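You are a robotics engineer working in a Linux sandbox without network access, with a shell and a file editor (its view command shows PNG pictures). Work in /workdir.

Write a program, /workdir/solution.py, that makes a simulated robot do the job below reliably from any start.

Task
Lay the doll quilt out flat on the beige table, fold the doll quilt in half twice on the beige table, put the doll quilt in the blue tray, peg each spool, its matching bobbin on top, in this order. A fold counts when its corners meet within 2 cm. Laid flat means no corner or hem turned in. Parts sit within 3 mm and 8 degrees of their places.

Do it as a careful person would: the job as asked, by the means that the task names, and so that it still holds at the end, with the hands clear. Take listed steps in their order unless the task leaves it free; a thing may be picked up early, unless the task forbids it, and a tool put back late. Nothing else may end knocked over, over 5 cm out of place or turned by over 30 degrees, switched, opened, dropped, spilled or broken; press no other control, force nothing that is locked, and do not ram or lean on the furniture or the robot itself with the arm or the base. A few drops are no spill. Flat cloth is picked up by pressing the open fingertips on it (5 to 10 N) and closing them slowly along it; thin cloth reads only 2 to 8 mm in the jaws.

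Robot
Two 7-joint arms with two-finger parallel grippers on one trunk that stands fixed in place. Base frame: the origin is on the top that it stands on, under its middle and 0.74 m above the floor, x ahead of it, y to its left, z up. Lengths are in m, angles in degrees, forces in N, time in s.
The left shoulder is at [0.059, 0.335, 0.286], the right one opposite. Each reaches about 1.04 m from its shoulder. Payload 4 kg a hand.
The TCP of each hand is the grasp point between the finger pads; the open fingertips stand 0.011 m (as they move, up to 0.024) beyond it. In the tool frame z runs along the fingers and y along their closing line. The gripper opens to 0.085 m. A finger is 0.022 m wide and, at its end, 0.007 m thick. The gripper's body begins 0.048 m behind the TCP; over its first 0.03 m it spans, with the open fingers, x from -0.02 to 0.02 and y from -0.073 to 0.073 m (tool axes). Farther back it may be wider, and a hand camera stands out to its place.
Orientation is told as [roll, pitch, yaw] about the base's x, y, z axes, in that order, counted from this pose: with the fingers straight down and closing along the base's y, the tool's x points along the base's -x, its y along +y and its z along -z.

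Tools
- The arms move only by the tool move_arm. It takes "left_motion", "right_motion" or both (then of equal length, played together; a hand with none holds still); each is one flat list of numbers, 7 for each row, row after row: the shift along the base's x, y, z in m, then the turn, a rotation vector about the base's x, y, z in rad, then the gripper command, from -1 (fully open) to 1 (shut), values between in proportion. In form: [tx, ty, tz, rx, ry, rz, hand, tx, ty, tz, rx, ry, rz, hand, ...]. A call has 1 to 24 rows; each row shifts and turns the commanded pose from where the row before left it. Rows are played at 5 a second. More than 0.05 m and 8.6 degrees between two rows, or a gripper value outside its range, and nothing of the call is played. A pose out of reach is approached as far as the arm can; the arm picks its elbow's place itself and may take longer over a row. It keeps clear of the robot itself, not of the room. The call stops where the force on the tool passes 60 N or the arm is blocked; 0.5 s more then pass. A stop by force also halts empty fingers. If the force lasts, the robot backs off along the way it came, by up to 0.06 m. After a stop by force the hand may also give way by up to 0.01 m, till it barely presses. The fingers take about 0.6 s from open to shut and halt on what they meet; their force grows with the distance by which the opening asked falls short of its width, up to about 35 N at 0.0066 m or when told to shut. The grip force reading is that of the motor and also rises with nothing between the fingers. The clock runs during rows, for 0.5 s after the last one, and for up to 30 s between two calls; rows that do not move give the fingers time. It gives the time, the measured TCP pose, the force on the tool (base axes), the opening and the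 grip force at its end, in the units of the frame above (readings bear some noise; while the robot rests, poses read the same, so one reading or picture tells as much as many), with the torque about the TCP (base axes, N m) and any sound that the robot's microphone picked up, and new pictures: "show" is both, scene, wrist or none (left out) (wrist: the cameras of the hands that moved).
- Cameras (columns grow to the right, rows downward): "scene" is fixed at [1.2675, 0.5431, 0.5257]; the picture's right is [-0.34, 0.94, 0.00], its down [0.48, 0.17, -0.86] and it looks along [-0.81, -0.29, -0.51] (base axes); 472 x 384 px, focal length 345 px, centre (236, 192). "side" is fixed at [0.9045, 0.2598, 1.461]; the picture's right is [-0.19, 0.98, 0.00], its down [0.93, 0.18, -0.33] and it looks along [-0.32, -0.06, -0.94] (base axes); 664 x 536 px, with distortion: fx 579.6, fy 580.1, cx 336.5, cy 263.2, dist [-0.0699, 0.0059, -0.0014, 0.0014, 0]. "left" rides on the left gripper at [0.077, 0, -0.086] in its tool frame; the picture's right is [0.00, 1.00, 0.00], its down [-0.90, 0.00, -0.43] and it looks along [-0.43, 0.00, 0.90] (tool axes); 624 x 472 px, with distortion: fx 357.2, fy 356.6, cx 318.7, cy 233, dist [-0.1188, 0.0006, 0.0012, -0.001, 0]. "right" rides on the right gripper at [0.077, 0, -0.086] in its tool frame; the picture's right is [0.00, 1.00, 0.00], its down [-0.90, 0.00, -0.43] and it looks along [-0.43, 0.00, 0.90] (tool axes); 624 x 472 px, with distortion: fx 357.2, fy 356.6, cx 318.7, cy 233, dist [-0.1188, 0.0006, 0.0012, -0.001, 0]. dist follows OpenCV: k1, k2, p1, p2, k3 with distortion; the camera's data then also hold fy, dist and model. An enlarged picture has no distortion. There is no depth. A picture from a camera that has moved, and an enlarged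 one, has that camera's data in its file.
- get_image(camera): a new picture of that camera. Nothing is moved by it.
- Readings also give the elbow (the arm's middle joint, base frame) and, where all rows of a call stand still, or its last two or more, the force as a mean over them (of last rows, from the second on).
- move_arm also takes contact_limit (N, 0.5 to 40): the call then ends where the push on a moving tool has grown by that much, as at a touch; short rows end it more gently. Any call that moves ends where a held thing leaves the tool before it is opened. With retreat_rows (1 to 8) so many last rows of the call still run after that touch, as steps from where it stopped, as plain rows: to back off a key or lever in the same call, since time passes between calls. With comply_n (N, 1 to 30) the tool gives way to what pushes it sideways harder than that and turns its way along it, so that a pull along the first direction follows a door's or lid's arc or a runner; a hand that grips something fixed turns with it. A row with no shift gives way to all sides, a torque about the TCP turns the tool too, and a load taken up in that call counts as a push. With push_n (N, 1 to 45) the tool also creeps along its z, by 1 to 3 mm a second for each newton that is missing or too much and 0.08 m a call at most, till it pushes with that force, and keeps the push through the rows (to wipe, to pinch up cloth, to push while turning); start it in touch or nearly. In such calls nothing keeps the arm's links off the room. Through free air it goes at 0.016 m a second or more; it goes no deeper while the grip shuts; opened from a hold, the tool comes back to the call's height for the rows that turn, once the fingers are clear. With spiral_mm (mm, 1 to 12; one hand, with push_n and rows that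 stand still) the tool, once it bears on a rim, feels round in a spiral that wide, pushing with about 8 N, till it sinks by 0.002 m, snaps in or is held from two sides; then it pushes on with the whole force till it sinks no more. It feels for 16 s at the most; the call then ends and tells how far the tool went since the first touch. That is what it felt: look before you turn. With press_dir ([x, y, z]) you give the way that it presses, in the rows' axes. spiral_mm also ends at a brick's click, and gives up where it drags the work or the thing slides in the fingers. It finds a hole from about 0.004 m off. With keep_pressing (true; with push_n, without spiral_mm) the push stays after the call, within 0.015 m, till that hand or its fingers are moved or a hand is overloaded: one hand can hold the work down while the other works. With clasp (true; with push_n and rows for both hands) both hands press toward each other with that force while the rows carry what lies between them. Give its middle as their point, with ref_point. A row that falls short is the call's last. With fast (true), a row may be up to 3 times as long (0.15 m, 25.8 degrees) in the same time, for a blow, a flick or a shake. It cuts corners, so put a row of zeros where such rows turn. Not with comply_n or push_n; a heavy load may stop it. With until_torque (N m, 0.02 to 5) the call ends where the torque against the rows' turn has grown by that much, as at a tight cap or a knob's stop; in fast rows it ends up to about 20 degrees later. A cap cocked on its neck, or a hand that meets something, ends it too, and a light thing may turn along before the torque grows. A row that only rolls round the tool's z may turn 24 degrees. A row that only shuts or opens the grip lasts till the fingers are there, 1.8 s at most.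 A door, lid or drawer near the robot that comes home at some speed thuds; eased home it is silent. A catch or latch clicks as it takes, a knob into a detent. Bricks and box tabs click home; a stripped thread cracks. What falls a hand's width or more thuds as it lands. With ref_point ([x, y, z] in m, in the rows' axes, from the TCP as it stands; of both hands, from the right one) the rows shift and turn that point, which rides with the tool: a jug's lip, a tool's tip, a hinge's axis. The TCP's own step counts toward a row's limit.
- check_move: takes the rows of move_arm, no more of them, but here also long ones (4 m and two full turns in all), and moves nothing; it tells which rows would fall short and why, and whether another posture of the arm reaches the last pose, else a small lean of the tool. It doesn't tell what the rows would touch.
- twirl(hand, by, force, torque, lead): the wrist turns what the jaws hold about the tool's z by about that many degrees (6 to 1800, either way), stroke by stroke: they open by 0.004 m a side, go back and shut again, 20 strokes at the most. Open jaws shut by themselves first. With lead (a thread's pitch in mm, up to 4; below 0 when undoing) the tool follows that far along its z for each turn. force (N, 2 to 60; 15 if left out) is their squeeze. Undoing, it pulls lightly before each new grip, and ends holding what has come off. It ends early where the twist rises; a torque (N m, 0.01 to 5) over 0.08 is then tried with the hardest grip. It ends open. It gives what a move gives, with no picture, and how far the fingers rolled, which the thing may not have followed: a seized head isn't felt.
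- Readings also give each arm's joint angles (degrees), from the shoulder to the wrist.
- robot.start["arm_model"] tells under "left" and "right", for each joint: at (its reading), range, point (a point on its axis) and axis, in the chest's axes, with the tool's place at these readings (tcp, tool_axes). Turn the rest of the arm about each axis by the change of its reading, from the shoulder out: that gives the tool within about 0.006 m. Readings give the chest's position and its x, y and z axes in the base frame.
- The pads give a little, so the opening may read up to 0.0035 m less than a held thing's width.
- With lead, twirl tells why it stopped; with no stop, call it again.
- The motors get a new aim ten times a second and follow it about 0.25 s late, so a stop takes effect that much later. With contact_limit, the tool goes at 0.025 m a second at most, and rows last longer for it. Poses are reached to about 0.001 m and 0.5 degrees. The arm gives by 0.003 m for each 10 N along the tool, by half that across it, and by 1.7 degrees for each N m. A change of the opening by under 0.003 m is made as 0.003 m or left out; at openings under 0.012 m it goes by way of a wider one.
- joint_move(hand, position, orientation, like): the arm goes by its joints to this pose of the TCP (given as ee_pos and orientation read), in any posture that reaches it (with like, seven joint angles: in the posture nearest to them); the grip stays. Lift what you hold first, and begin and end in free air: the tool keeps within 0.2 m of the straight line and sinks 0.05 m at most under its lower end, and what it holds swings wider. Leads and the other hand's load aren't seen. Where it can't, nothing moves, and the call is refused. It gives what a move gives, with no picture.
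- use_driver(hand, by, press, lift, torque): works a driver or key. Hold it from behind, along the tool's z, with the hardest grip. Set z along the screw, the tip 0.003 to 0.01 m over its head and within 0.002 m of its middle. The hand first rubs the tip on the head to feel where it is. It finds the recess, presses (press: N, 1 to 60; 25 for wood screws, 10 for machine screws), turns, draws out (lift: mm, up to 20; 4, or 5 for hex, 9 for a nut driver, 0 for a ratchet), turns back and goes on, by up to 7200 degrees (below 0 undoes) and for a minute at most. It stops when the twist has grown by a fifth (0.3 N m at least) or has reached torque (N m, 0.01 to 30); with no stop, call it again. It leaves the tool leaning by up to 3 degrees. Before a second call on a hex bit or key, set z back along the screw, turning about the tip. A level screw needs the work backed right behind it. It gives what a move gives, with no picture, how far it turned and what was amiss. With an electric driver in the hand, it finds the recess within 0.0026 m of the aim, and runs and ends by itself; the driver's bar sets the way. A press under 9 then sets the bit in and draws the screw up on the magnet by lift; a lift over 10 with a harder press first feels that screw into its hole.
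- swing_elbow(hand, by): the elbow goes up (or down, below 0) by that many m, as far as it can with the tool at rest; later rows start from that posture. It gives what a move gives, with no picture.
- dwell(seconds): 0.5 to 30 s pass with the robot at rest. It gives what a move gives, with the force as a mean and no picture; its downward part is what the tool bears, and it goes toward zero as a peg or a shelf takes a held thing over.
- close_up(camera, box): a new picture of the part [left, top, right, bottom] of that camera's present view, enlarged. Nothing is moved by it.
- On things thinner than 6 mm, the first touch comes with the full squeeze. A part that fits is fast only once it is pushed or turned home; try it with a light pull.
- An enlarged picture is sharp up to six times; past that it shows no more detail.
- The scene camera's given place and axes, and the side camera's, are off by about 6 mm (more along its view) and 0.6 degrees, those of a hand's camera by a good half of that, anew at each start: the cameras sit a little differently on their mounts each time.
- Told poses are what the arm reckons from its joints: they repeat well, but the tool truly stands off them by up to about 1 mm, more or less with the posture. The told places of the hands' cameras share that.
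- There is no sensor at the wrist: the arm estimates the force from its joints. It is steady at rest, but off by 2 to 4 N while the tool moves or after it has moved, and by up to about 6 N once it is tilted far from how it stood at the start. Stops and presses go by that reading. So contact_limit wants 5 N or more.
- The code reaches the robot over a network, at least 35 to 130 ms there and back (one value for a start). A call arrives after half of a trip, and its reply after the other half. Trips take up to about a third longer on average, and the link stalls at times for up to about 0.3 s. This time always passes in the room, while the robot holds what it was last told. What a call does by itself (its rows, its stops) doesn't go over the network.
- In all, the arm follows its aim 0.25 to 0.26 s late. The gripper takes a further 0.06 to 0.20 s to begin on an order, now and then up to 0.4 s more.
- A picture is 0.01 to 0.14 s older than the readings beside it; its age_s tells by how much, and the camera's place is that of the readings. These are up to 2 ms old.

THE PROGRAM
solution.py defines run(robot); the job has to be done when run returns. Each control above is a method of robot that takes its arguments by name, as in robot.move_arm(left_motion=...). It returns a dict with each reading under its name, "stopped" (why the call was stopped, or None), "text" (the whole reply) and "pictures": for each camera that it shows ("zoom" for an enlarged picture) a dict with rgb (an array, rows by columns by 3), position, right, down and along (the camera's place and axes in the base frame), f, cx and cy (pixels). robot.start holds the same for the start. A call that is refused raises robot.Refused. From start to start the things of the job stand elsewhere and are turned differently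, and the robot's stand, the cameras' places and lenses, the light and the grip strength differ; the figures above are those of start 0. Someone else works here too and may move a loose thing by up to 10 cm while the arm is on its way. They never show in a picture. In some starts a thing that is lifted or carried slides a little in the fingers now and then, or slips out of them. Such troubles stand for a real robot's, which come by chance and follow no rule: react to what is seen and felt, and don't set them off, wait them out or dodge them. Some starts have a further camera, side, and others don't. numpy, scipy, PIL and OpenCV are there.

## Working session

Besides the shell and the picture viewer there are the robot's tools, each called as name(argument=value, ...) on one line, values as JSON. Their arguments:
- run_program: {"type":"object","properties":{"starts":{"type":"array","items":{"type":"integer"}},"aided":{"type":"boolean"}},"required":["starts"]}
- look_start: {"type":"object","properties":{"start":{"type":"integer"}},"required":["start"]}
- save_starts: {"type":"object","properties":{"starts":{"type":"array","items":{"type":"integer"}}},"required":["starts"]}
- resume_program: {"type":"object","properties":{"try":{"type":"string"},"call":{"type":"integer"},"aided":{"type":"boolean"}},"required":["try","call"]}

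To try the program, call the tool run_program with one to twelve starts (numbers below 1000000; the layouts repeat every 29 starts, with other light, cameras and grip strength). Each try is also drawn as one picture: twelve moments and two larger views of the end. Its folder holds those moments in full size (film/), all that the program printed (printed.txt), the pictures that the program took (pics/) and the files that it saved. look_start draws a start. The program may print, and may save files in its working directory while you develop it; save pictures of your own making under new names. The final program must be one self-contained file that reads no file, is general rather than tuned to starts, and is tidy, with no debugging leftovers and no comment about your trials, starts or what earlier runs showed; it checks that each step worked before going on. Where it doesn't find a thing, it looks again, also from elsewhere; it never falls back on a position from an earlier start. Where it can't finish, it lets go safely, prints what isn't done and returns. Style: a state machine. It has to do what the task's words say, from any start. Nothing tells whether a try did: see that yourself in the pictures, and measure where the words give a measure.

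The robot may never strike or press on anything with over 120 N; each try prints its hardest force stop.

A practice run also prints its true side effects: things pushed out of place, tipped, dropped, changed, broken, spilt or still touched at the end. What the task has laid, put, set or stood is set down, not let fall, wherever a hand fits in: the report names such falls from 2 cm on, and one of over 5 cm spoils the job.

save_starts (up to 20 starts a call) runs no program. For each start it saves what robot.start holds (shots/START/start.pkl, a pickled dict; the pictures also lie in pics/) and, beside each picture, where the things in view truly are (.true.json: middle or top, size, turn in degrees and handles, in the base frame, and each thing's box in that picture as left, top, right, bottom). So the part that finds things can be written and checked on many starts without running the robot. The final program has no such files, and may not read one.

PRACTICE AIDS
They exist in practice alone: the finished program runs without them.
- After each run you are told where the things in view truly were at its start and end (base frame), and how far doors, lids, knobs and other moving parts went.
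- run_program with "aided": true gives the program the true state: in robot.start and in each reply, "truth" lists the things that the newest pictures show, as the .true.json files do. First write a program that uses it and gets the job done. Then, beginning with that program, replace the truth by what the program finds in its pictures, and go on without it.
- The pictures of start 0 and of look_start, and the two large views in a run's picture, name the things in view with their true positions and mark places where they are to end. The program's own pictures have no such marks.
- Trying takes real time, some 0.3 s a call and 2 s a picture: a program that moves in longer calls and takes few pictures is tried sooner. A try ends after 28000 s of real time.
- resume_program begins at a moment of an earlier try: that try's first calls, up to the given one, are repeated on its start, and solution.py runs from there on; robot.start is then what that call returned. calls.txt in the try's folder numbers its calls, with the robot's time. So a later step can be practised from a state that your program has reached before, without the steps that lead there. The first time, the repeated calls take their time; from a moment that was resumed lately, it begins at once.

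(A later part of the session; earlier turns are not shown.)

```bash
cd /workdir && cat src/d_quilt.py && cat dev/dbg.py dev/r_all.py dev/z3.py dev/build.sh
```

```text
# ---------------------------------------------------------------------------- the quilt's shape

QUILT_SIDE, QUILT_TOP = 0.335, 0.003
OUTLINE_STEP = 0.002
CORNER_GAP = 0.011
PATCH_HUE_GAP = 6.0


@dataclass
class Edge:
    """A nearly straight stretch of the outline, running counterclockwise, and the share of it that is hem."""
    points: np.ndarray
    hem: float

    @property
    def length(self):
        return norm(self.points[-1] - self.points[0])

    @property
    def inward(self):
        return across(unit(self.points[-1] - self.points[0]))

    @property
    def depths(self):
        """How far inside the straight line between its ends each of its points lies."""
        return (self.points - self.points[0]) @ self.inward

    def spots(self, first, last):
        """Its points so far from its first end and so far from its last."""
        walked = (self.points - self.points[0]) @ -across(self.inward)
        return [self.points[abs(walked - distance).argmin()] for distance in (first, self.length - last)]


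class Quilt:
    """The quilt as seen from above: its outline, which parts of that are hem, and its long edges."""

    def __init__(self, plan, mask, binding):
        self.plan, self.mask, self.binding = plan, mask, binding
        self.area = mask.sum() * plan.step**2
        self.share = self.area / QUILT_SIDE**2
        self.centre = plan.points[mask][:, :2].mean(0)
        contours, _ = cv2.findContours(mask.astype(np.uint8), cv2.RETR_EXTERNAL, cv2.CHAIN_APPROX_NONE)
        rim = ndimage.gaussian_filter1d(plan.xy(max(contours, key=len)[::-1, 0]), 1.5, axis=0, mode="wrap")
        walked = np.r_[0, np.cumsum(np.linalg.norm(np.diff(rim, axis=0), axis=1))]
        self.outline = np.stack([np.interp(np.arange(0, walked[-1], OUTLINE_STEP), walked, c) for c in rim.T], 1)
        ahead, behind = (self.direction(*span) for span in ((0, 8), (-8, 0)))
        self.turn = np.degrees(np.angle(ahead / behind))
        inward = self.direction(-3, 3) * 1j
        self.inward = np.c_[inward.real, inward.imag]
        self.hidden = self.outline[~self.probe(plan.seen, -0.007)]
        bound = np.sum([self.probe(binding, depth) for depth in np.arange(0.001, 0.0075, 0.001)], 0) > 1
        self.is_hem = ndimage.median_filter(bound & self.probe(plan.seen, -0.007), 7, mode="wrap")
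        self.edges = self.straight_edges()

    def direction(self, start, end):
        """The outline's direction between two offsets from each of its points, as complex numbers."""
        chord = (np.roll(self.outline, -end, 0) - np.roll(self.outline, -start, 0)) @ [1, 1j] + 1e-9
        return chord / abs(chord)

    def probe(self, mask, depth):
        return sample(mask.astype(np.float32), self.plan.pixel(self.outline + depth * self.inward)) > 0.5

    def inward_at(self, index):
        """The direction from a point of the outline toward the bulk of the cloth near it."""
        near = self.plan.points[self.mask][:, :2] - self.outline[index]
        return unit(near[np.linalg.norm(near, axis=1) < 0.045].mean(0))

    def covers(self, xy):
        return sample(self.mask.astype(np.float32), self.plan.pixel(xy)) > 0.5

    def straight_edges(self):
        """The long edges that run between the bends of its convex hull."""
        count = len(self.outline)
        hull = cv2.approxPolyDP(cv2.convexHull(self.outline.astype(np.float32)), 0.006, True)[:, 0]
        bends = np.sort(cKDTree(self.outline).query(hull)[1])
        runs = [np.arange(first, first + (last - first) % count + 1) % count
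                for step in (1, 2, 3) for first, last in zip(bends, np.roll(bends, -step))]
        edges = [Edge(self.outline[run], self.is_hem[run].mean()) for run in runs]
        return [edge for edge in edges if edge.length > 0.22 and edge.depths.min() > -0.018]

    @property
    def box(self):
        """The least rectangle round it, its first axis the one nearer to the table's length."""
        middle, size, angle = cv2.minAreaRect(self.outline.astype(np.float32) * 1000)
        turns = int(np.round((TABLE_YAW - angle) / 90))
        return Rect(np.array(middle) / 1000, angle + 90 * turns, tuple(np.roll(size, turns) / 1000))

    @property
    def corners(self):
        """Where its sides, drawn on straight, meet near each corner of its box; counterclockwise."""
        box, corners = self.box, []
        for signs in np.array([[1, 1], [-1, 1], [-1, -1], [1, -1]]):
            inset = np.array(box.size) / 2 - signs * ((self.outline - box.centre) @ box.axes.T)
            sides = [inset[(inset[:, k] < 0.03) & (abs(inset[:, 1 - k] - 0.06) < 0.022), k] for k in (0, 1)]
            inset = [np.median(side) if len(side) else 0.03 for side in sides]
            corners.append(box.centre + signs * (np.array(box.size) / 2 - inset) @ box.axes)
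        return np.array(corners)

    @property
    def corner_gaps(self):
        """By how much the cloth falls short of each corner."""
        return np.where(self.covers(self.corners), 0.0, cKDTree(self.outline).query(self.corners)[0])

    @property
    def spread_out(self):
        """Whether all four hems lie out at their full length."""
        sides = np.linalg.norm(self.corners - np.roll(self.corners, 1, 0), axis=1)
        return bool(sides.min() > QUILT_SIDE - 0.013 and self.is_hem.mean() > 0.93 and self.share > 0.945)

    @property
    def flat(self):
        return self.spread_out and self.corner_gaps.max() < CORNER_GAP

    def folded(self, times, slack=0.0):
        """Whether it is a full rectangle of the size that so many even folds leave."""
        long, short = sorted(self.box.size, reverse=True)
        half = QUILT_SIDE / 2
        longest, shortest = (QUILT_SIDE + 0.014, half + 0.009) if times == 1 else (half + 0.018, half + 0.009)
        slack += PAR.get('slack', 0.0)  #DBG
        return bool(longest - 0.03 - slack < long < longest + slack and half - 0.014 - slack < short < shortest + slack
                    and self.area > (0.88 - 4 * slack) * long * short)

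    def drift(self, view, xy, slid=(0.0, 0.0)):
        """How far the cloth round xy lies from where this plan has it once it is slid so far, by a closer view.

        None if the view doesn't show the same cloth there.
        """
        close = view.plan(xy + slid, 0.05, QUILT_TOP, 0.001)
        before = sample(self.plan.rgb, self.plan.pixel(View.grid(xy, 0.064, QUILT_TOP, 0.001)))
        before, now = (cv2.GaussianBlur(chroma(rgb), (0, 0), 1.5) for rgb in (before, close.rgb))
        seen = morph(close.seen, cv2.MORPH_ERODE, 3)
        misfit = cv2.matchTemplate(before, now, cv2.TM_SQDIFF, mask=seen.astype(np.uint8)) / max(seen.sum(), 1)
        misfit = cv2.resize(misfit, None, fx=5, fy=5, interpolation=cv2.INTER_CUBIC)
        least, _, pixel, _ = cv2.minMaxLoc(misfit)
        drift = ((misfit.shape[0] - 1) / 2 - np.array(pixel)) * 0.0002
        log('drift', drift.round(4), round(least / now[seen].var(0).sum(), 2))  #DBG
        return drift if least < 0.45 * now[seen].var(0).sum() and abs(drift).max() < 0.013 else None

    def still_at(self, view, xy):
        """Whether a closer view has cloth and bare table round xy about where this plan has."""
        close = view.plan(xy, 0.05, QUILT_TOP, 0.002)
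        return (cloth_like(close.rgb) == self.covers(close.points))[close.seen].mean() > 0.6


def cloth_like(rgb):
    return np.linalg.norm(chroma(rgb) - chroma(TABLE_RGB), axis=-1) > 0.03


def find_quilt(views, near, scene):
    """The quilt in a plan pieced together from these views, or None."""
    points = View.grid(near, 0.4, QUILT_TOP, 0.001)
    plan = Plan(points, np.zeros(points.shape, np.float32), np.zeros(points.shape[:2], bool), 0.001)
    other = np.zeros_like(plan.seen)
    for view in views:
        new = view.sees(points) & ~plan.seen
        rgb = view.colours(points)
        plan.rgb[new] = rgb[new]
        plan.seen |= new
        other[new] = scene.shows_things(view, points[new], cv2.GaussianBlur(rgb, (0, 0), 1.5)[new])
    rgb = cv2.GaussianBlur(plan.rgb, (0, 0), 1.0)
    h, s, _ = hsv(rgb)
    usable = morph(plan.seen, cv2.MORPH_ERODE, 2) & on_table(points, 0.004) & ~other
    binding = (abs(wrap(h + 13)) < 9.5) & (s > 0.38) & usable
    cloth = ndimage.binary_fill_holes(morph(cloth_like(rgb) & usable, cv2.MORPH_CLOSE, 2))
    labels, count = ndimage.label(morph(cloth, cv2.MORPH_OPEN, 2))
    votes = np.bincount(labels[binding], minlength=count + 2)[1:]
    if votes.max() < 150:
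        return None
    return Quilt(plan, morph(labels == 1 + votes.argmax(), cv2.MORPH_ERODE, 2), binding)


import pickle, time, traceback
PAR = {}
_LOG = open('log.txt', 'w'); _S = dict(n=0, truth=None, t=0, t0=time.time(), hard=0, calls=0)
def log(*a): print('%6.1f' % _S['t'], *a, file=_LOG, flush=True)
def keep(view, hand):
    _S['n'] += 1; name = 'v%03d_%s' % (_S['n'], hand)
    pic = dict(view.picture); ok, png = cv2.imencode('.png', pic.pop('rgb')[..., ::-1]); open(name + '.png', 'wb').write(png.tobytes())
    pickle.dump((pic, view.tcp, view.tool, view.gap, view.mount, view.cast, _S['truth']), open(name + '.pkl', 'wb'))
    log('   pic', name)
def T(name):
    return (_S.get('all') or {}).get(name)
def true_top(key):
    t = T(key[0] + (' quilting spool' if key[1] == 'spool' else ' bobbin'))
    return t and (t['centre'][:2], t['foot_top_z'], t['tilt'])
def true_rect(name):
    t = T(name); return t and (t['centre'][:2], t['yaw'])
def true_over(self, part):
    if not _S.get('all'): return None
    s = T('peg stand'); t = true_top((part.colour, part.kind))
    pegs = peg_places(Rect(np.array(s['centre'][:2]), s['yaw'], STAND_SIZE))
    return min((np.round((np.array(t[0]) - p) * 1000, 1) for p in pegs), key=norm), t[1:]
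def qtruth():
    q = T('doll quilt')
    if not q: return ''
    C = np.array(q['own_corners']); D = np.linalg.norm(C[:, None] - C[None], axis=-1)
    uv = [(int(round(c[:2] @ U * 1000)), int(round(c[:2] @ V * 1000)), int(round(c[2] * 1000))) for c in C]
    pairs = min(max(D[0, 1], D[2, 3]), max(D[0, 3], D[1, 2]))
    return 'Q %s open %.2f top %.3f pair %.0f all %.0f' % (uv, q['lies_open'], q['top_z'], pairs * 1000, D.max() * 1000)
def mark(tag, arms):
    if _S.get('state') in (State.FOLD_ONCE, State.FOLD_TWICE, State.SQUARE_UP, State.STOW) and T('doll quilt'):
        return log('  ', tag, 'gaps', [arms.gap(h) for h in HANDS], 'R', (arms.pos('right')[:2] @ np.c_[U, V] * 1000).round().tolist(), round(arms.pos('right')[2] * 1000), qtruth())
    log('  ', tag, 'gaps', [arms.gap(h) for h in HANDS], 'Fz', [arms.read[h + '_ft_force'][2] for h in HANDS], qtruth())
def enter(state):
    a = _S['job'].arms; _S['state'] = state
    log('== %s  real %.0f calls %d' % (state.name, time.time() - _S['t0'], _S['calls']), 'j3', [a.joints(h)[2] for h in HANDS], 'elbow v %.3f' % (np.array(a.read['left_elbow'][:2]) @ V))
    job = _S['job']; q = job.scene.quilt
    pickle.dump((state.name, job.eyes.mounts, job.eyes.cast, {k: (vars(v) if hasattr(v, '__dict__') else v) for k, v in vars(job.scene).items() if k in ('tray', 'stand', 'board')},
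                 {k: vars(v) for k, v in job.scene.parts.items()}, job.scene.pegged, job.cloth.area and vars(job.cloth.area), job.arms.grip), open('state_%03d.pkl' % _S['calls'], 'wb'))
    if PAR.get('stop') and PAR['stop'](state): raise StopIteration
def show(q):
    if q is None: return log('quilt None')
    log('quilt area %.3f flat %s box %s %.1f' % (q.area / QUILT_SIDE**2, q.flat, np.round(q.box.size, 4), q.box.angle),
        'hem %.2f' % q.is_hem.mean(), qtruth())
    P = q.plan; im = np.ascontiguousarray(P.rgb[..., ::-1].clip(0, 255).astype(np.uint8))
    px = lambda p: tuple(np.round(P.pixel(p)).astype(int).tolist())
    for p in q.outline: cv2.circle(im, px(p), 0, (0, 0, 0), -1)
    for p in q.outline[q.is_hem]: cv2.circle(im, px(p), 1, (0, 255, 0), -1)
    for e in q.edges: cv2.line(im, px(e.points[0]), px(e.points[-1]), (255, 0, 0), 1)
    for c in (T('doll quilt') or {}).get('own_corners', []): cv2.drawMarker(im, px(np.array(c)), (0, 0, 255), 0, 9, 2)
    c = np.array(px(q.centre)).clip(260, im.shape[0] - 260)
    cv2.imwrite('q%03d.jpg' % _S['n'], im[c[1] - 260:c[1] + 260, c[0] - 260:c[0] + 260][::-1])
class Spy:
    def __init__(s, robot):
        s._r = robot; s.start = robot.start; s.Refused = robot.Refused; s.seen(robot.start)
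    def seen(s, r):
        _S['t'] = r.get('time_s', _S['t'])
        if r.get('truth'):
            _S['truth'] = r['truth']; _S.setdefault('all', {}).update({t['name']: t for t in r['truth']})
    def __getattr__(s, name):
        def call(**k):
            r = getattr(s._r, name)(**k); s.seen(r); _S['calls'] += 1
            if 'left_elbow' in r and np.array(r['left_elbow'][:2]) @ V > 0.225: log('   ELBOW v %.3f' % (np.array(r['left_elbow'][:2]) @ V), r['left_ee_pos'], r['left_joint angles'])
            if r.get('stopped') and 'as much as was asked' not in r['stopped'] or 0: log('   STOP', r['stopped'][:150])
            return r
        return call
def start_no():
    import os, re
    m = re.search(r'start(\d+)', os.getcwd()); return int(m.group(1)) if m else -1
def go(robot, state=None, setup=None):
    job = _S['job'] = Job(Spy(robot))
    try:
        if setup: setup(job)
        job.run(*([state] if state else []))
    except StopIteration: log('STOPPED by harness')
    except Exception: log(traceback.format_exc()); print(traceback.format_exc()[-600:])
    log('END real %.0f calls %d' % (time.time() - _S['t0'], _S['calls']), qtruth())
def restore(job, path):
    import glob
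    name, mounts, cast, rects, parts, pegged, area, grip = pickle.load(open(glob.glob(path)[0], 'rb'))
    job.eyes.mounts, job.eyes.cast = mounts, cast
    for k, v in rects.items(): setattr(job.scene, k, v and Rect(**v))
    job.scene.parts = {k: Part(**v) for k, v in parts.items()}; job.scene.pegged = pegged
    job.cloth.area = area and Rect(**area); job.arms.grip = grip; job.scene.seen_from = {k: 0.45 for k in rects}
    return State[name]
def corners():
    return np.array(T('doll quilt')['own_corners'])[:, :2]
def run_no():
    import os, re
    m = re.search(r'(\d+)_start', os.getcwd()); return int(m.group(1)) if m else -1
def snap(tag, half=0.16):
    job = _S['job']; r = job.robot._r; P = _S.get('scenecam') or _S.setdefault('scenecam', r.get_image(camera='scene')['pictures']['scene'])
    c = np.array(T("doll quilt")["centre"]); c[2] = min(job.arms.pos(h)[2] for h in HANDS); c[2] = max(c[2] / 2, 0.02)
    d = c - np.array(P['position']); z = d @ P['along']; x, y = P['cx'] + P['f'] * (d @ P['right']) / z, P['cy'] + P['f'] * (d @ P['down']) / z; w = P['f'] * half / z
    im = r.close_up(camera='scene', box=[int(x - w), int(y - w * 0.8), int(x + w), int(y + w * 0.8)])['pictures']['zoom']['rgb']
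    _S['snaps'] = _S.get('snaps', 0) + 1; cv2.imwrite('s%02d_%s.jpg' % (_S['snaps'], tag), im[..., ::-1])
def rel(tag):
    a = _S['job'].arms; C = np.array(T('doll quilt')['own_corners']); L, R = a.pos('left'), a.pos('right')
    s = unit((L - R)[:2]); f = -across(s); m = (L + R) / 2
    D = np.linalg.norm(C[:, None] - C[None], axis=-1).max()
    log('REL %-8s' % tag, [(int((c - m)[:2] @ f * 1000), int((c - m)[:2] @ s * 1000), int(c[2] * 1000)) for c in C], 'all %.0f' % (D * 1000), 'top %.0f' % (T('doll quilt')['top_z'] * 1000), 'gaps', a.gap('left'), a.gap('right'))
def zoom(tag, hand, p, half=0.03):
    job = _S['job']; v = _S.get('zv' + hand)
    if v is None or norm(v.tcp - job.arms.pos(hand)) > 0.01: v = _S['zv' + hand] = job.eyes.look(hand)
    c = v.pixels(np.array(p)); w = half / norm(p - v.origin) * v.focal[0]
    im = job.robot._r.close_up(camera=hand, box=[int(max(c[0] - w, 0)), int(max(c[1] - w * 0.75, 0)), int(min(c[0] + w, 623)), int(min(c[1] + w * 0.75, 471))])['pictures']['zoom']['rgb']
    _S['snaps'] = _S.get('snaps', 0) + 1; cv2.imwrite('s%02d_%s.jpg' % (_S['snaps'], tag), im[..., ::-1])
def resume(robot, name):
    job = _S['job'] = Job(Spy(robot)); _S['state'] = State.FOLD_TWICE
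    run, call = name.split('@'); return job, restore(job, '/workdir/runs/%s/state_%03d.pkl' % (run, int(call)))
AFTER1 = {18: '053_start18@75', 23: '053_start23@88', 4: '053_start4@107', 5: '053_start5@107', 13: '053_start13@108', 7: '053_start7@125', 6: '053_start6@152', 3: '053_start3@155', 9: '053_start9@173'}

def run(robot):
    TRIES.update({State.FLATTEN: 22, State.FOLD_ONCE: 2, State.FOLD_TWICE: 3, State.SQUARE_UP: 3, State.STOW: 3, State.PEG: 8, State.CHECK_PEGS: 8})
    PAR.update(slack=0.012, noredo=1)
    go(robot)

def swing(self, ways, step=0.025):
    for w in ways:
        self.arms.go("right", w, step=step); mark('swung', self.arms)
        if PAR.get('snap'): snap('w', 0.14)
    self.check_grip(["right"])
def run(robot):
    name = {23: '064_start23@11', 31: '070_start31@107', 33: '070_start33@197'}[start_no()]
    job, st = resume(robot, name); cloth = job.cloth; arms = job.arms
    PAR.update(aside=0.021, snap=1, page=((0.04, 0.03, 25), (0.1, 0.045, 5), (0.2, 0.05, -5), (0.4, 0.05, -10), (0.6, 0.048, -10), (0.8, 0.042, -10), (0.93, 0.03, -20), (1.0, 0.018, -45)))
    QuiltHandler.swing = swing
    try:
        q = cloth.look(); cloth.fold_twice(q); q = cloth.look()
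    except Exception: log(traceback.format_exc())
#!/bin/bash
# build.sh [harness]  -> solution.py ; "final" strips the debug lines
cd /workdir
if [ "$1" = final ]; then cat src/*.py | grep -v '#DBG' > solution.py
else cat src/*.py dev/dbg.py dev/$1.py > solution.py; fi
python3 -m py_compile solution.py && python3 -m pyflakes solution.py 2>/dev/null | head
```

```bash
cd /workdir && cat src/b_vision.py && cat dev/qm.py dev/fm.py dev/show.sh dev/fl.sh dev/ld.py
```

```text
# ---------------------------------------------------------------------------- cameras

def sample(image, xy):
    """Reads an image between its pixels, at an array of (column, row) pairs."""
    flat = np.asarray(xy, np.float32).reshape(-1, 2)
    padded = np.resize(flat, (1 + len(flat) // 1024, 1024, 2))
    values = cv2.remap(image, padded, None, cv2.INTER_LINEAR, borderMode=cv2.BORDER_REPLICATE)
    return values.reshape(-1, *image.shape[2:])[:len(flat)].reshape(np.shape(xy)[:-1] + image.shape[2:])


def hsv(rgb):
    """Hue in degrees, saturation, and brightness as a share of the table's."""
    h, s, v = cv2.cvtColor(np.asarray(rgb, np.float32).reshape(-1, 1, 3), cv2.COLOR_RGB2HSV).T
    return tuple(c.reshape(np.shape(rgb)[:-1]) for c in (h, s, v / TABLE_RGB[0]))


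def chroma(rgb):
    return rgb / np.maximum(rgb.sum(-1, keepdims=True), 1.0)


def disc(radius):
    return cv2.getStructuringElement(cv2.MORPH_ELLIPSE, (2 * int(radius) + 1,) * 2)


def morph(mask, operation, radius):
    return cv2.morphologyEx(mask.astype(np.uint8), operation, disc(max(radius, 1))) > 0


@dataclass
class Plan:
    """A picture redrawn as seen from straight above, true to scale at one height."""
    points: np.ndarray
    rgb: np.ndarray
    seen: np.ndarray
    step: float

    def xy(self, pixels):
        return self.points[0, 0, :2] + np.asarray(pixels, float) * self.step

    def pixel(self, xy):
        return (np.asarray(xy)[..., :2] - self.points[0, 0, :2]) / self.step


class View:
    """A hand camera's picture, with its colours balanced on the table's."""

    def __init__(self, picture, tcp, tool, gap, mount, cast):
        self.picture, self.tcp, self.tool, self.gap, self.mount = picture, tcp, tool, gap, mount
        self.axes = np.array([picture[k] for k in ("right", "down", "along")], float)
        self.focal = np.array([picture["f"], picture.get("fy", picture["f"])])
        self.middle = np.array([picture["cx"], picture["cy"]])
        self.rgb = picture["rgb"].astype(np.float32)
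        self.cast = self.table_colour(cast)
        self.rgb *= (TABLE_RGB / self.cast).astype(np.float32)

    @property
    def origin(self):
        return np.array(self.picture["position"]) + self.tool @ self.mount

    def bearings(self, points):
        local = (points - self.origin) @ self.axes.T
        return local[..., :2] / np.maximum(local[..., 2:], 1e-3)

    def pixels(self, points):
        n = np.clip(self.bearings(points), -1.3, 1.3)
        k1, k2, p1, p2, k3 = self.picture.get("dist", [0.0] * 5)
        x, y, r2 = n[..., 0], n[..., 1], (n**2).sum(-1)
        radial = 1 + r2 * (k1 + r2 * (k2 + r2 * k3))
        bent = np.stack([x * radial + 2 * p1 * x * y + p2 * (r2 + 2 * x * x),
                         y * radial + 2 * p2 * x * y + p1 * (r2 + 2 * y * y)], -1)
        return bent * self.focal + self.middle

    def colours(self, points):
        return sample(self.rgb, self.pixels(points))

    def sees(self, points):
        """Which points lie in the picture and aren't behind the camera's own fingers."""
        corners = np.array(np.meshgrid([-1, 1], [-1, 1], [-1, 1])).reshape(3, -1).T
        hidden = np.zeros((600, 600), np.uint8)
        for middle, half in hand_boxes(self.gap)[:7]:
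            outline = self.bearings(self.tcp + (middle + corners * (half + 0.0015)) @ self.tool.T)
            cv2.fillConvexPoly(hidden, cv2.convexHull((outline * 200 + 300).astype(np.int32)), 255)
        n, px = self.bearings(points), self.pixels(points)
        inside = ((px > 1) & (px < np.array(self.rgb.shape[1::-1]) - 2) & (abs(n) < 1.2)).all(-1)
        return inside & (sample(hidden, np.clip(n, -1.4, 1.4) * 200 + 300) == 0)

    def table_colour(self, cast):
        """The table's colour in this picture; cast is what it was in the camera's last one."""
        ground = self.grid(self.origin[:2], 1.2 * self.origin[2], 0.0, self.origin[2] / 40)
        colours = self.colours(ground[self.sees(ground) & on_table(ground, 0.01)])
        if cast is None:
            cast = np.median(colours, 0)
        for tolerance in (0.03, 0.015):
            alike = colours[np.linalg.norm(chroma(colours) - chroma(cast), axis=-1) < tolerance]
            if len(alike) > 150:
                cast = np.median(alike, 0)
        return cast

    @staticmethod
    def grid(centre, half, z, step):
        ticks = np.arange(-half, half + step / 2, step)
        x, y = np.meshgrid(centre[0] + ticks, centre[1] + ticks)
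        return np.stack([x, y, np.full_like(x, z)], -1)

    def plan(self, centre, half, z, step):
        points = self.grid(centre, half, z, step)
        return Plan(points, self.colours(points), self.sees(points), step)

    def overview(self, z):
        """A coarse plan of about all that the picture shows."""
        return self.plan(self.slide(self.origin + self.axes[2], z), 0.85 * self.origin[2], z, 0.002)

    def slide(self, point, z):
        """Where the line of sight through a point meets another height."""
        ray = point - self.origin
        return self.origin + ray * (z - self.origin[2]) / ray[2]


def fit_mount(view):
    """How far the camera sits from its told place, found from the outline of the open fingers."""
    edge, outward = [], []
    for side in (-1, 1):
        corners = view.tcp + (FINGER_OUTLINE * [1, side, 1]) @ view.tool.T
        for a, b in zip(corners, corners[1:]):
            edge += [a + (b - a) * t for t in np.linspace(0.2, 0.8, 10)]
            outward += [side * across(unit(view.pixels(b) - view.pixels(a)))] * 10
    edge, outward = np.array(edge), np.array(outward)
    light = cv2.GaussianBlur(view.rgb.max(2), (0, 0), 0.8)

    def contrast(shifts_mm, width):
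        pixels = view.pixels(edge - (0.001 * shifts_mm @ view.tool.T)[..., None, :])
        step = sample(light, pixels + outward * width) - sample(light, pixels - outward * width)
        return np.sqrt(np.maximum(step, 0) + 5).mean(-1)

    shifts = np.array(np.meshgrid(*[np.arange(-14, 14.1, 0.7)] * 3)).reshape(3, -1).T
    best = shifts[contrast(shifts, 1.5).argmax()]
    fine = best + shifts[abs(shifts).max(1) < 7.1] / 6
    return view.mount + 0.001 * fine[contrast(fine, 0.7).argmax()]


def triangulate(sightings):
    """The point nearest to the lines of sight (view, point), and by how much they miss it."""
    flats = [np.eye(3) - np.outer(*[unit(p - view.origin)] * 2) for view, p in sightings]
    point = np.linalg.solve(sum(flats), sum(f @ p for f, (_, p) in zip(flats, sightings)))
    return point, max(norm(f @ (point - p)) for f, (_, p) in zip(flats, sightings))


def fit_rect(plan, mask, size, least):
    """The rectangle of this size that best covers the mask.

    None if the mask fills under least of it, or if much of it lies outside the picture.
    """
    if (mask & plan.seen).sum() * plan.step**2 < least * size[0] * size[1]:
        return None
    reach = int(np.hypot(*size) / 2 / plan.step) + 4
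    solid = cv2.blur((mask & plan.seen).astype(np.float32), (reach, reach), borderType=cv2.BORDER_CONSTANT)
    window = tuple(slice(max(i - 2 * reach, 0), i + 2 * reach) for i in np.unravel_index(solid.argmax(), solid.shape))
    plan, mask = Plan(plan.points[window], plan.rgb[window], plan.seen[window], plan.step), mask[window]
    weight = np.where(plan.seen, np.where(mask, 1.0, -0.5), 0.0).astype(np.float32)
    offsets = View.grid((0, 0), reach * plan.step, 0, plan.step)

    def best_at(angle):
        depth = Rect(np.zeros(2), angle, size).distance(offsets) / plan.step
        kernel = (1.5 * np.clip(0.5 - depth, 0, 1) - 0.5 * np.clip(3.5 - depth, 0, 1)).astype(np.float32)
        fit = cv2.filter2D(weight, -1, kernel, borderType=cv2.BORDER_CONSTANT)
        _, score, _, pixel = cv2.minMaxLoc(fit)
        return score, angle, pixel

    _, angle, _ = max(map(best_at, range(0, 180, 6)))
    _, angle, pixel = max(map(best_at, np.arange(angle - 4, angle + 5)))
    rect = Rect(plan.xy(pixel), float(angle), size)
    seen = plan.seen & (rect.distance(plan.points) < 0)
    cells = size[0] * size[1] / plan.step**2
    return rect if (mask & seen).sum() > least * cells and seen.sum() > 0.85 * cells else None


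class Eyes:
    """Takes pictures with the hand cameras; the first few of each also calibrate it."""

    def __init__(self, arms):
        self.arms = arms
        self.mounts = {h: [] for h in HANDS}
        self.cast = {}
        self.last = None

    def look(self, hand):
        picture = self.arms.robot.get_image(camera=hand)["pictures"][hand]
        view = View(picture, self.arms.pos(hand), self.arms.axes(hand), self.arms.gap(hand),
                    np.zeros(3), self.cast.get(hand))
        self.cast[hand] = view.cast
        if len(self.mounts[hand]) < 5 and view.gap > FULL_GAP - 0.001:
            self.mounts[hand].append(fit_mount(view))
            log('mount', hand, self.mounts[hand][-1].round(4))  #DBG
        if self.mounts[hand]:
            view.mount = np.median(self.mounts[hand], 0)
        keep(view, hand)  #DBG
        self.last = view
        return view

    def look_down(self, hand, xy, height, yaw=None):
        """Takes a picture of a spot, with open fingers, from as nearly straight above as the arm can."""
        for yaw in [yaw] * (yaw is not None) + [easy_yaw(hand, xy)]:
            for slant in sorted(range(-20, 31, 2), key=abs):
                tilt = leaning(yaw, CAMERA_PITCH + slant)
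                camera = at(xy + height * np.tan(np.radians(slant)) * along(yaw), height)
                p = camera - tool_axes(yaw, tilt) @ CAMERA_IN_TOOL
                if in_reach(hand, p, yaw, tilt):
                    self.arms.travel(hand, p, yaw, tilt, height=min(p[2], 0.15), gap=FULL_GAP)
                    if p[2] > 0.2:
                        self.arms.straighten(hand)
                    return self.look(hand)
        raise Mishap("the camera can't be brought over the spot")
import sys,glob,cv2,numpy as np
sys.path.insert(0,'/workdir/dev'); from mont import mont
# qm.py run cols size starts... : one row of quilt plans per start
run,cols,size=sys.argv[1],int(sys.argv[2]),int(sys.argv[3]); ims=[];lab=[]
for s in sys.argv[4:]:
    s,_,skip=s.partition(':'); fs=sorted(glob.glob('/workdir/runs/%s_start%s/q*.jpg'%(run,s)))[int(skip or 0):][:cols]
    ims+=[cv2.imread(f)[15:-15,15:-15] for f in fs]+[np.zeros((9,9,3),np.uint8)]*(cols-len(fs)); lab+=[s+' '+f[-7:-4] for f in fs]+['']*(cols-len(fs))
cv2.imwrite('/tmp/m.png',mont(ims,cols,size,size,lab))
import sys,glob,re,cv2,numpy as np
sys.path.insert(0,'/workdir/dev'); from mont import mont
# fm.py run size : plans after fold 2 and in the tray
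run,size=sys.argv[1],int(sys.argv[2]); ims=[];lab=[]
for d in sorted(glob.glob('/workdir/runs/%s_start*'%run)):
    st=None
    for l in open(d+'/log.txt'):
        m=re.search(r'== (\S+)',l); st=m.group(1) if m else st
        m=re.search(r'pic v(\d+)',l)
        if m: n=m.group(1)
        m=re.search(r'quilt area.*all (\d+)',l)
        if m and st in sys.argv[3:]:
            ims.append(cv2.imread(d+'/q%s.jpg'%n)[(slice(20,-20) if st in("FOLD_ONCE","FOLD_TWICE") else slice(130,-130),)*2]); lab.append('%s %s %s'%(d.split('start')[1],st[:2],m.group(1)))
cv2.imwrite('/tmp/m.png',mont(ims,8 if len(ims)>20 else 5,size,size,lab))
#!/bin/bash
cd /workdir; d=$(ls -d runs/$1_*${2:+start$2} | head -1)
grep -E "==|quilt area|swung|open|out |MISHAP|TURN|TAKE|Trace|Error|shut|released|END" $d/log.txt | sed 's/gaps .0.0853, //; s/ open 0\.[0-9]* top/ top/' | cut -c1-170
python3 dev/mont.py /tmp/m.png 6 300 240 $(ls $d/s*.jpg 2>/dev/null | grep -v state) $d/q*.jpg
#!/bin/bash
# compact story of each try of a run number
for d in /workdir/runs/$1_*; do echo -n "$(basename $d): "; python3 - $d/log.txt <<'PY'
import sys,re
out=[]
for l in open(sys.argv[1]):
    m=re.search(r'quilt area (\S+) flat (\S+) box \[(\S+)\s+(\S+)\s*\].*pair (\d+) all (\d+)',l) or re.search(r'quilt area (\S+) flat (\S+) box \[(\S+)\s+(\S+)\s*\]',l)
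    if m:
        out.append(m.group(1)[:4].lstrip('0')+('F' if m.group(2)=='True' else ''))
        if st in('FOLD_TWICE','SQUARE_UP','STOW','CHECK_TRAY'): out.append('[%.0fx%.0f %s]'%(float(m.group(3))*1e3,float(m.group(4))*1e3,m.group(5 if st=='FOLD_TWICE' else 6) if m.lastindex>4 else ''))
    m=re.search(r'== (\S+).*calls (\d+)',l)
    if m:
        if m.group(1)!='FLATTEN' and (not out or m.group(1)!=st): out.append(m.group(1)+'@'+m.group(2))
        st=m.group(1)
    m=re.search(r'SPREAD (\S+) (\S+)',l)
    if m: out.append('L(%s,%s)'%(m.group(1).lstrip('0'),m.group(2)))
    if 'DRAPE' in l: out.append('D')
    if 'SMOOTH' in l: out.append('S')
    if 'WIPE' in l: out.append('W')
    if 'MISHAP' in l: out.append('<%s>'%l.split('MISHAP')[1].strip()[:60])
    if 'Traceback' in l: out.append('CRASH')
    if 'ELBOW' in l: out.append('ELBOW')
    if 'END' in l: out.append(l.split('Q')[0].strip())
print(' '.join(out))
PY
done
import pickle,glob,sys,time
PAR={}
def log(*a): pass
def true_rect(*a): pass
def keep(*a): pass
for f in sorted(glob.glob('/workdir/src/*.py')): exec(compile(open(f).read(),f,'exec'))
def load(f):
    f=f.replace('.png','.pkl'); p,tcp,tool,gap,mount,cast,T=pickle.load(open(f,'rb')); p['rgb']=cv2.imread(f.replace('.pkl','.png'))[...,::-1]
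    return View(p,tcp,tool,gap,mount,cast),{t['name']:t for t in T or []}
sys.path.insert(0,'/workdir/dev')
from mont import mont
```

```bash
cd /workdir && dev/fl.sh 070 | cut -c1-700 && python3 dev/qm.py 070 10 190 30 31 32 33 36 37 38 39 40
```

```text
070_start29: SURVEY@0 CLEAR@7 .24 D .18 D .36 L(.232,0.31) .46 L(.279,0.27) .44 L(.268,0.86) .63 D .29 L(.422,0.86) .30 L(.273,0.83) .37 D .22 L(.36,0.35) .26 L(.266,0.65) .38 L(.259,0.96) .42 L(.313,0.96) .40 D .32 L(.245,0.92) .44 L(.282,0.95) .40 D .39 L(.265,0.94) .67 L(.276,0.79) .72 L(.323,0.96) <the right hand has no cloth> .22 D .26 L(.29,0.06) 798.2 END real 2834 calls 377
070_start30: SURVEY@0 CLEAR@7 .26 D .24 D .22 D .19 D .29 D .37 L(.271,0.74) .34 L(.306,0.32) .32 L(.433,0.61) .36 L(.299,0.93) .62 L(.259,1.0) .78 S .94 W .94F FOLD_ONCE@187 FOLD_TWICE@196 .47 [167x330 54] SQUARE_UP@214 .24 [166x171 41] STOW@230 .24 [159x196 50] CHECK_TRAY@252 .27 [202x175 69] PEG@255 CHECK_PEGS@271 PEG@273 CHECK_PEGS@289 PEG@291 CHECK_PEGS@307 PEG@309 CHECK_PEGS@325 672.8 END real 2057 calls 330
070_start31: SURVEY@0 CLEAR@7 .29 D .27 L(.28,0.01) .48 L(.323,1.0) .73 L(.297,0.95) .83 S .98F FOLD_ONCE@98 FOLD_TWICE@107 .49 [167x338 4] SQUARE_UP@125 .25 [172x170 18] STOW@141 .24 [174x177 55] CHECK_TRAY@163 .25 [177x172 54] PEG@166 CHECK_PEGS@182 PEG@184 CHECK_PEGS@200 PEG@202 <the teal spool isn't under the hand> CHECK_PEGS@224 PEG@226 CHECK_PEGS@242 438.3 END real 1309 calls 247
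070_start32: SURVEY@0 CLEAR@7 .32 D .33 D .44 L(.267,1.0) <the right hand has no cloth> .28 D .30 L(.26,0.2) .38 D .36 L(.307,1.0) .74 S .78 L(.331,1.0) .84 S .97F FOLD_ONCE@168 FOLD_TWICE@177 .48 [171x334 18] SQUARE_UP@195 .24 [170x169 15] STOW@211 .22 [158x172 34] CHECK_TRAY@233 .25 [177x168 13] PEG@236 CHECK_PEGS@256 PEG@258 CHECK_PEGS@275 PEG@277 CHECK_PEGS@293 PEG@295 CHECK_PEGS@311 628.0 END real 1762 calls 316
070_start33: SURVEY@0 CLEAR@6 .30 D .20 D .32 D .43 L(.249,0.02) .38 L(.247,0.0) .37 D .33 D .33 L(.293,0.97) .63 L(.268,1.0) .86 S .95 S .97F FOLD_ONCE@188 FOLD_TWICE@197 .49 [169x335 10] SQUARE_UP@215 .24 [170x168 74] STOW@231 .24 [167x170 54] CHECK_TRAY@253 .24 [174x166 53] PEG@256 CHECK_PEGS@272 PEG@274 CHECK_PEGS@290 PEG@292 CHECK_PEGS@308 PEG@310 CHECK_PEGS@326 669.0 END real 2013 calls 331
070_start34: SURVEY@0 CLEAR@6 .28 D .27 L(.261,0.0) <stopped in row 12 (left hand): the held thing left the tool;> .20 D .20 D .31 L(.244,0.7) .30 L(.311,0.4) .38 L(.278,1.0) ELBOW ELBOW ELBOW ELBOW <stopped in row 2 (left hand): the arm was blocked (upper arm> ELBOW <stopped in row 2 (left hand): the arm was blocked (upper arm> ELBOW <stopped in row 2 (left hand): the arm was blocked (upper arm> ELBOW <stopped in row 2 (left hand): the arm was blocked (upper arm> ELBOW <stopped in row 2 (left hand): the arm was blocked (upper arm> ELBOW <stopped in row 2 (left hand): the arm was blocked (upper arm> ELBOW <stopped in row 2 (left hand): the arm was blocked (upper arm> ELBOW <stopped in row 2 
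070_start35: SURVEY@0 CLEAR@7 .28 D .36 L(.28,0.33) .39 L(.254,0.92) .69 L(.285,1.0) .68 L(.239,1.0) .72 L(.305,1.0) .70 L(.28,1.0) .86 S .88 S .88 L(.298,1.0) .82 S .87 L(.272,0.96) .80 S .87 D .38 L(.316,0.03) <stopped in row 11 (left hand): the held thing left the tool;> .33 D .33 L(.274,0.0) .36 L(.249,0.83) <the right hand falls short> <the right hand falls short> <the right hand falls short> <the right hand falls short> 572.4 END real 1817 calls 308
070_start36: SURVEY@0 CLEAR@7 .27 D .21 D .30 D .34 L(.273,0.64) .63 L(.299,0.95) .77 S .79 L(.33,1.0) .85 S .98F FOLD_ONCE@135 FOLD_TWICE@144 .49 [169x336 5] SQUARE_UP@162 .24 [168x169 10] STOW@179 .24 [167x171 10] CHECK_TRAY@201 .26 [178x174 11] PEG@204 CHECK_PEGS@220 PEG@222 CHECK_PEGS@238 PEG@240 CHECK_PEGS@256 PEG@258 CHECK_PEGS@274 552.4 END real 1624 calls 279
070_start37: SURVEY@0 CLEAR@7 .28 D .25 L(.236,0.88) .24 L(.246,0.77) .22 D .33 D .32 L(.258,0.03) .38 L(.313,0.11) .61 D .36 L(.334,0.1) .41 L(.299,0.08) .31 D .34 L(.246,0.01) .44 L(.28,0.8) .61 L(.272,1.0) .82 S .97F FOLD_ONCE@276 FOLD_TWICE@285 .49 [168x338 10] SQUARE_UP@303 .24 [171x168 38] STOW@319 .25 [173x169 44] CHECK_TRAY@341 .26 [178x176 23] PEG@344 CHECK_PEGS@360 PEG@362 CHECK_PEGS@378 PEG@380 CHECK_PEGS@396 PEG@398 CHECK_PEGS@414 831.2 END real 2587 calls 419
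070_start38: SURVEY@0 CLEAR@7 .26 D .27 D .28 D .33 D .47 L(.286,0.63) .76 S .85 L(.333,1.0) .76 S .78 L(.321,1.0) .87 S .98F FOLD_ONCE@156 FOLD_TWICE@165 .49 [168x339 5] SQUARE_UP@183 .24 [168x168 12] STOW@200 .24 [167x174 18] CHECK_TRAY@220 .26 [178x178 14] PEG@223 CHECK_PEGS@239 PEG@241 CHECK_PEGS@257 PEG@259 CHECK_PEGS@275 PEG@277 CHECK_PEGS@293 598.5 END real 1608 calls 298
070_start39: SURVEY@0 CLEAR@7 .25 D .29 L(.284,0.06) <the left hand has no cloth> .27 D .34 L(.296,0.19) <the left hand has no cloth> .33 L(.303,0.06) .38 D .31 L(.263,1.0) .68 L(.294,1.0) .88 S .97 W .96F FOLD_ONCE@155 FOLD_TWICE@164 .49 [168x340 22] SQUARE_UP@182 .24 [169x171 116] STOW@198 .23 [166x170 19] CHECK_TRAY@220 .25 [176x174 33] PEG@223 CHECK_PEGS@239 PEG@241 <the orange bobbin isn't under the hand> CHECK_PEGS@263 PEG@265 CHECK_PEGS@281 PEG@283 CHECK_PEGS@299 577.5 END real 1669 calls 304
070_start40: SURVEY@0 CLEAR@7 .27 D .28 D .25 D .30 D .41 L(.297,0.06) .47 L(.333,1.0) .83 S .90 S .94 W .93 W .86 L(.285,1.0) .84 S .96F FOLD_ONCE@175 FOLD_TWICE@184 .49 [168x339 25] SQUARE_UP@200 .24 [170x167 106] STOW@216 .23 [162x171 39] CHECK_TRAY@236 .25 [178x169 31] PEG@239 CHECK_PEGS@255 PEG@257 CHECK_PEGS@273 PEG@275 <the teal spool isn't under the hand> <the teal spool isn't where it was> CHECK_PEGS@303 PEG@305 CHECK_PEGS@322 678.2 END real 1929 calls 327
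```

View /tmp/m.png

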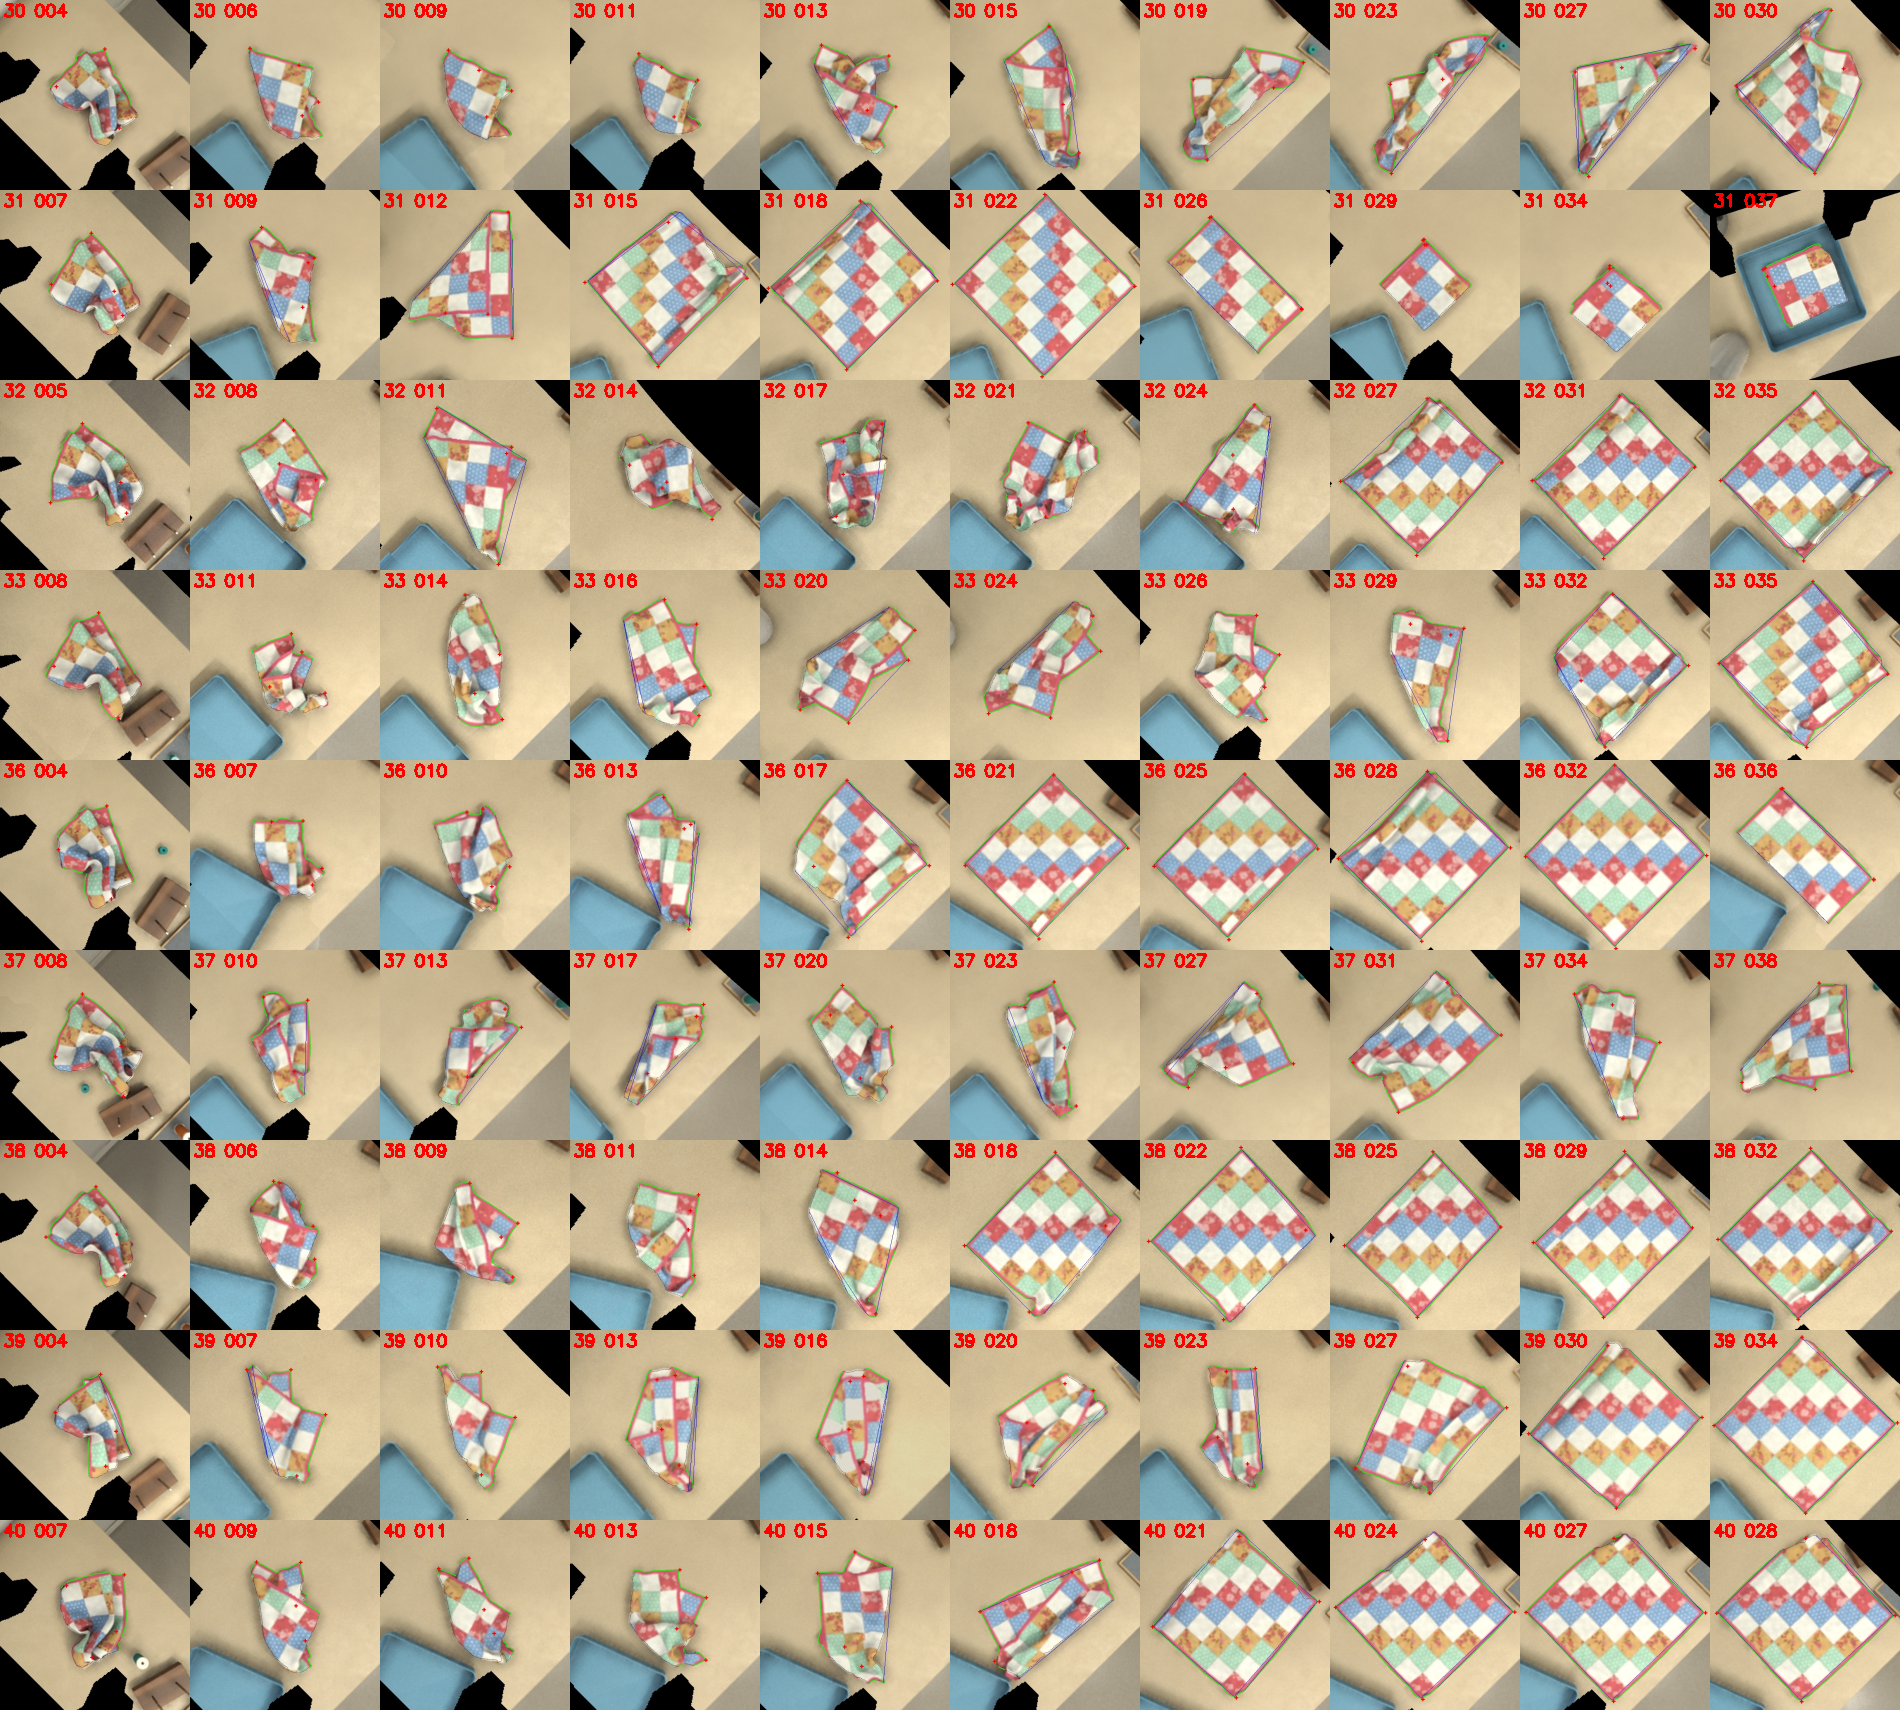

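```bash
cd /workdir && ls dev bak; grep -l "fast" dev/*.py bak/*/* bak/*.py 2>/dev/null; grep -n "fast" dev/*.py | cut -c1-220 | head -20; cat dev/z1.py
```

```text
bak:
src0
src_023
src_029
src_048
src_049
src_050
src_053
src_063
src_068

dev:
build.sh
dbg.py
e1.py
e10.py
e11.py
e12.py
e13.py
e2.py
e3.py
e4.py
e5.py
e6.py
e7.py
e8.py
e9.py
fl.sh
fm.py
kin.py
ld.py
lg.sh
lib0.py
lib1.py
lq.py
map.py
mont.py
qm.py
r_all.py
r_f.py
r_f2.py
r_p2.py
r_p3.py
r_peg.py
show.sh
sub.py
summ.py
summ2.py
t_blue.py
t_cal.py
t_cal2.py
t_cal3.py
t_cg.py
t_cl.py
t_cn.py
t_hold.py
t_m.py
t_mv.py
t_parts.py
t_q.py
t_q2.py
t_s.py
x1.py
x2.py
x3.py
x4.py
x5.py
x6.py
x7.py
y1.py
y2.py
z1.py
z2.py
z3.py

def tap(job, hand, xy, force, yaw, secs=3):
    arms = job.arms
    arms.travel(hand, at(xy, 0.06), yaw, reaching_tilt(hand, at(xy, 0.03)), height=0.08, gap=0.0)
    arms.go(hand, dict(p=at(xy, 0.01)), step=0.005, contact_limit=6)
    arms.play({hand: [[0, 0, 0, 0, 0, 0, 1]] * secs}, push_n=force)
    log('  pressed', arms.pos(hand)[2], qtruth())
    arms.go(hand, dict(p=at(xy, 0.09)))
    log('  after', force, secs, qtruth())
def run(robot):
    job, st = resume(robot, '070_start40@175'); cloth = job.cloth; arms = job.arms
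    try:
        q = cloth.look(); arms.park('right')
        C = corners(); mid = C.mean(0)
        for k, hand in ((1, 'left'), (3, 'right')):
            arms.park(HANDS[hand == 'left'])
            for d, f, n in ((0.028, 8, 2), (0.012, 8, 2), (0.02, 25, 15)):
                c = corners()[k]; inward = unit(mid - c); xy = c + d * inward
                tap(job, hand, xy, f, easy_yaw(hand, xy), n)
        q = cloth.look()
    except Exception: log(traceback.format_exc())
```

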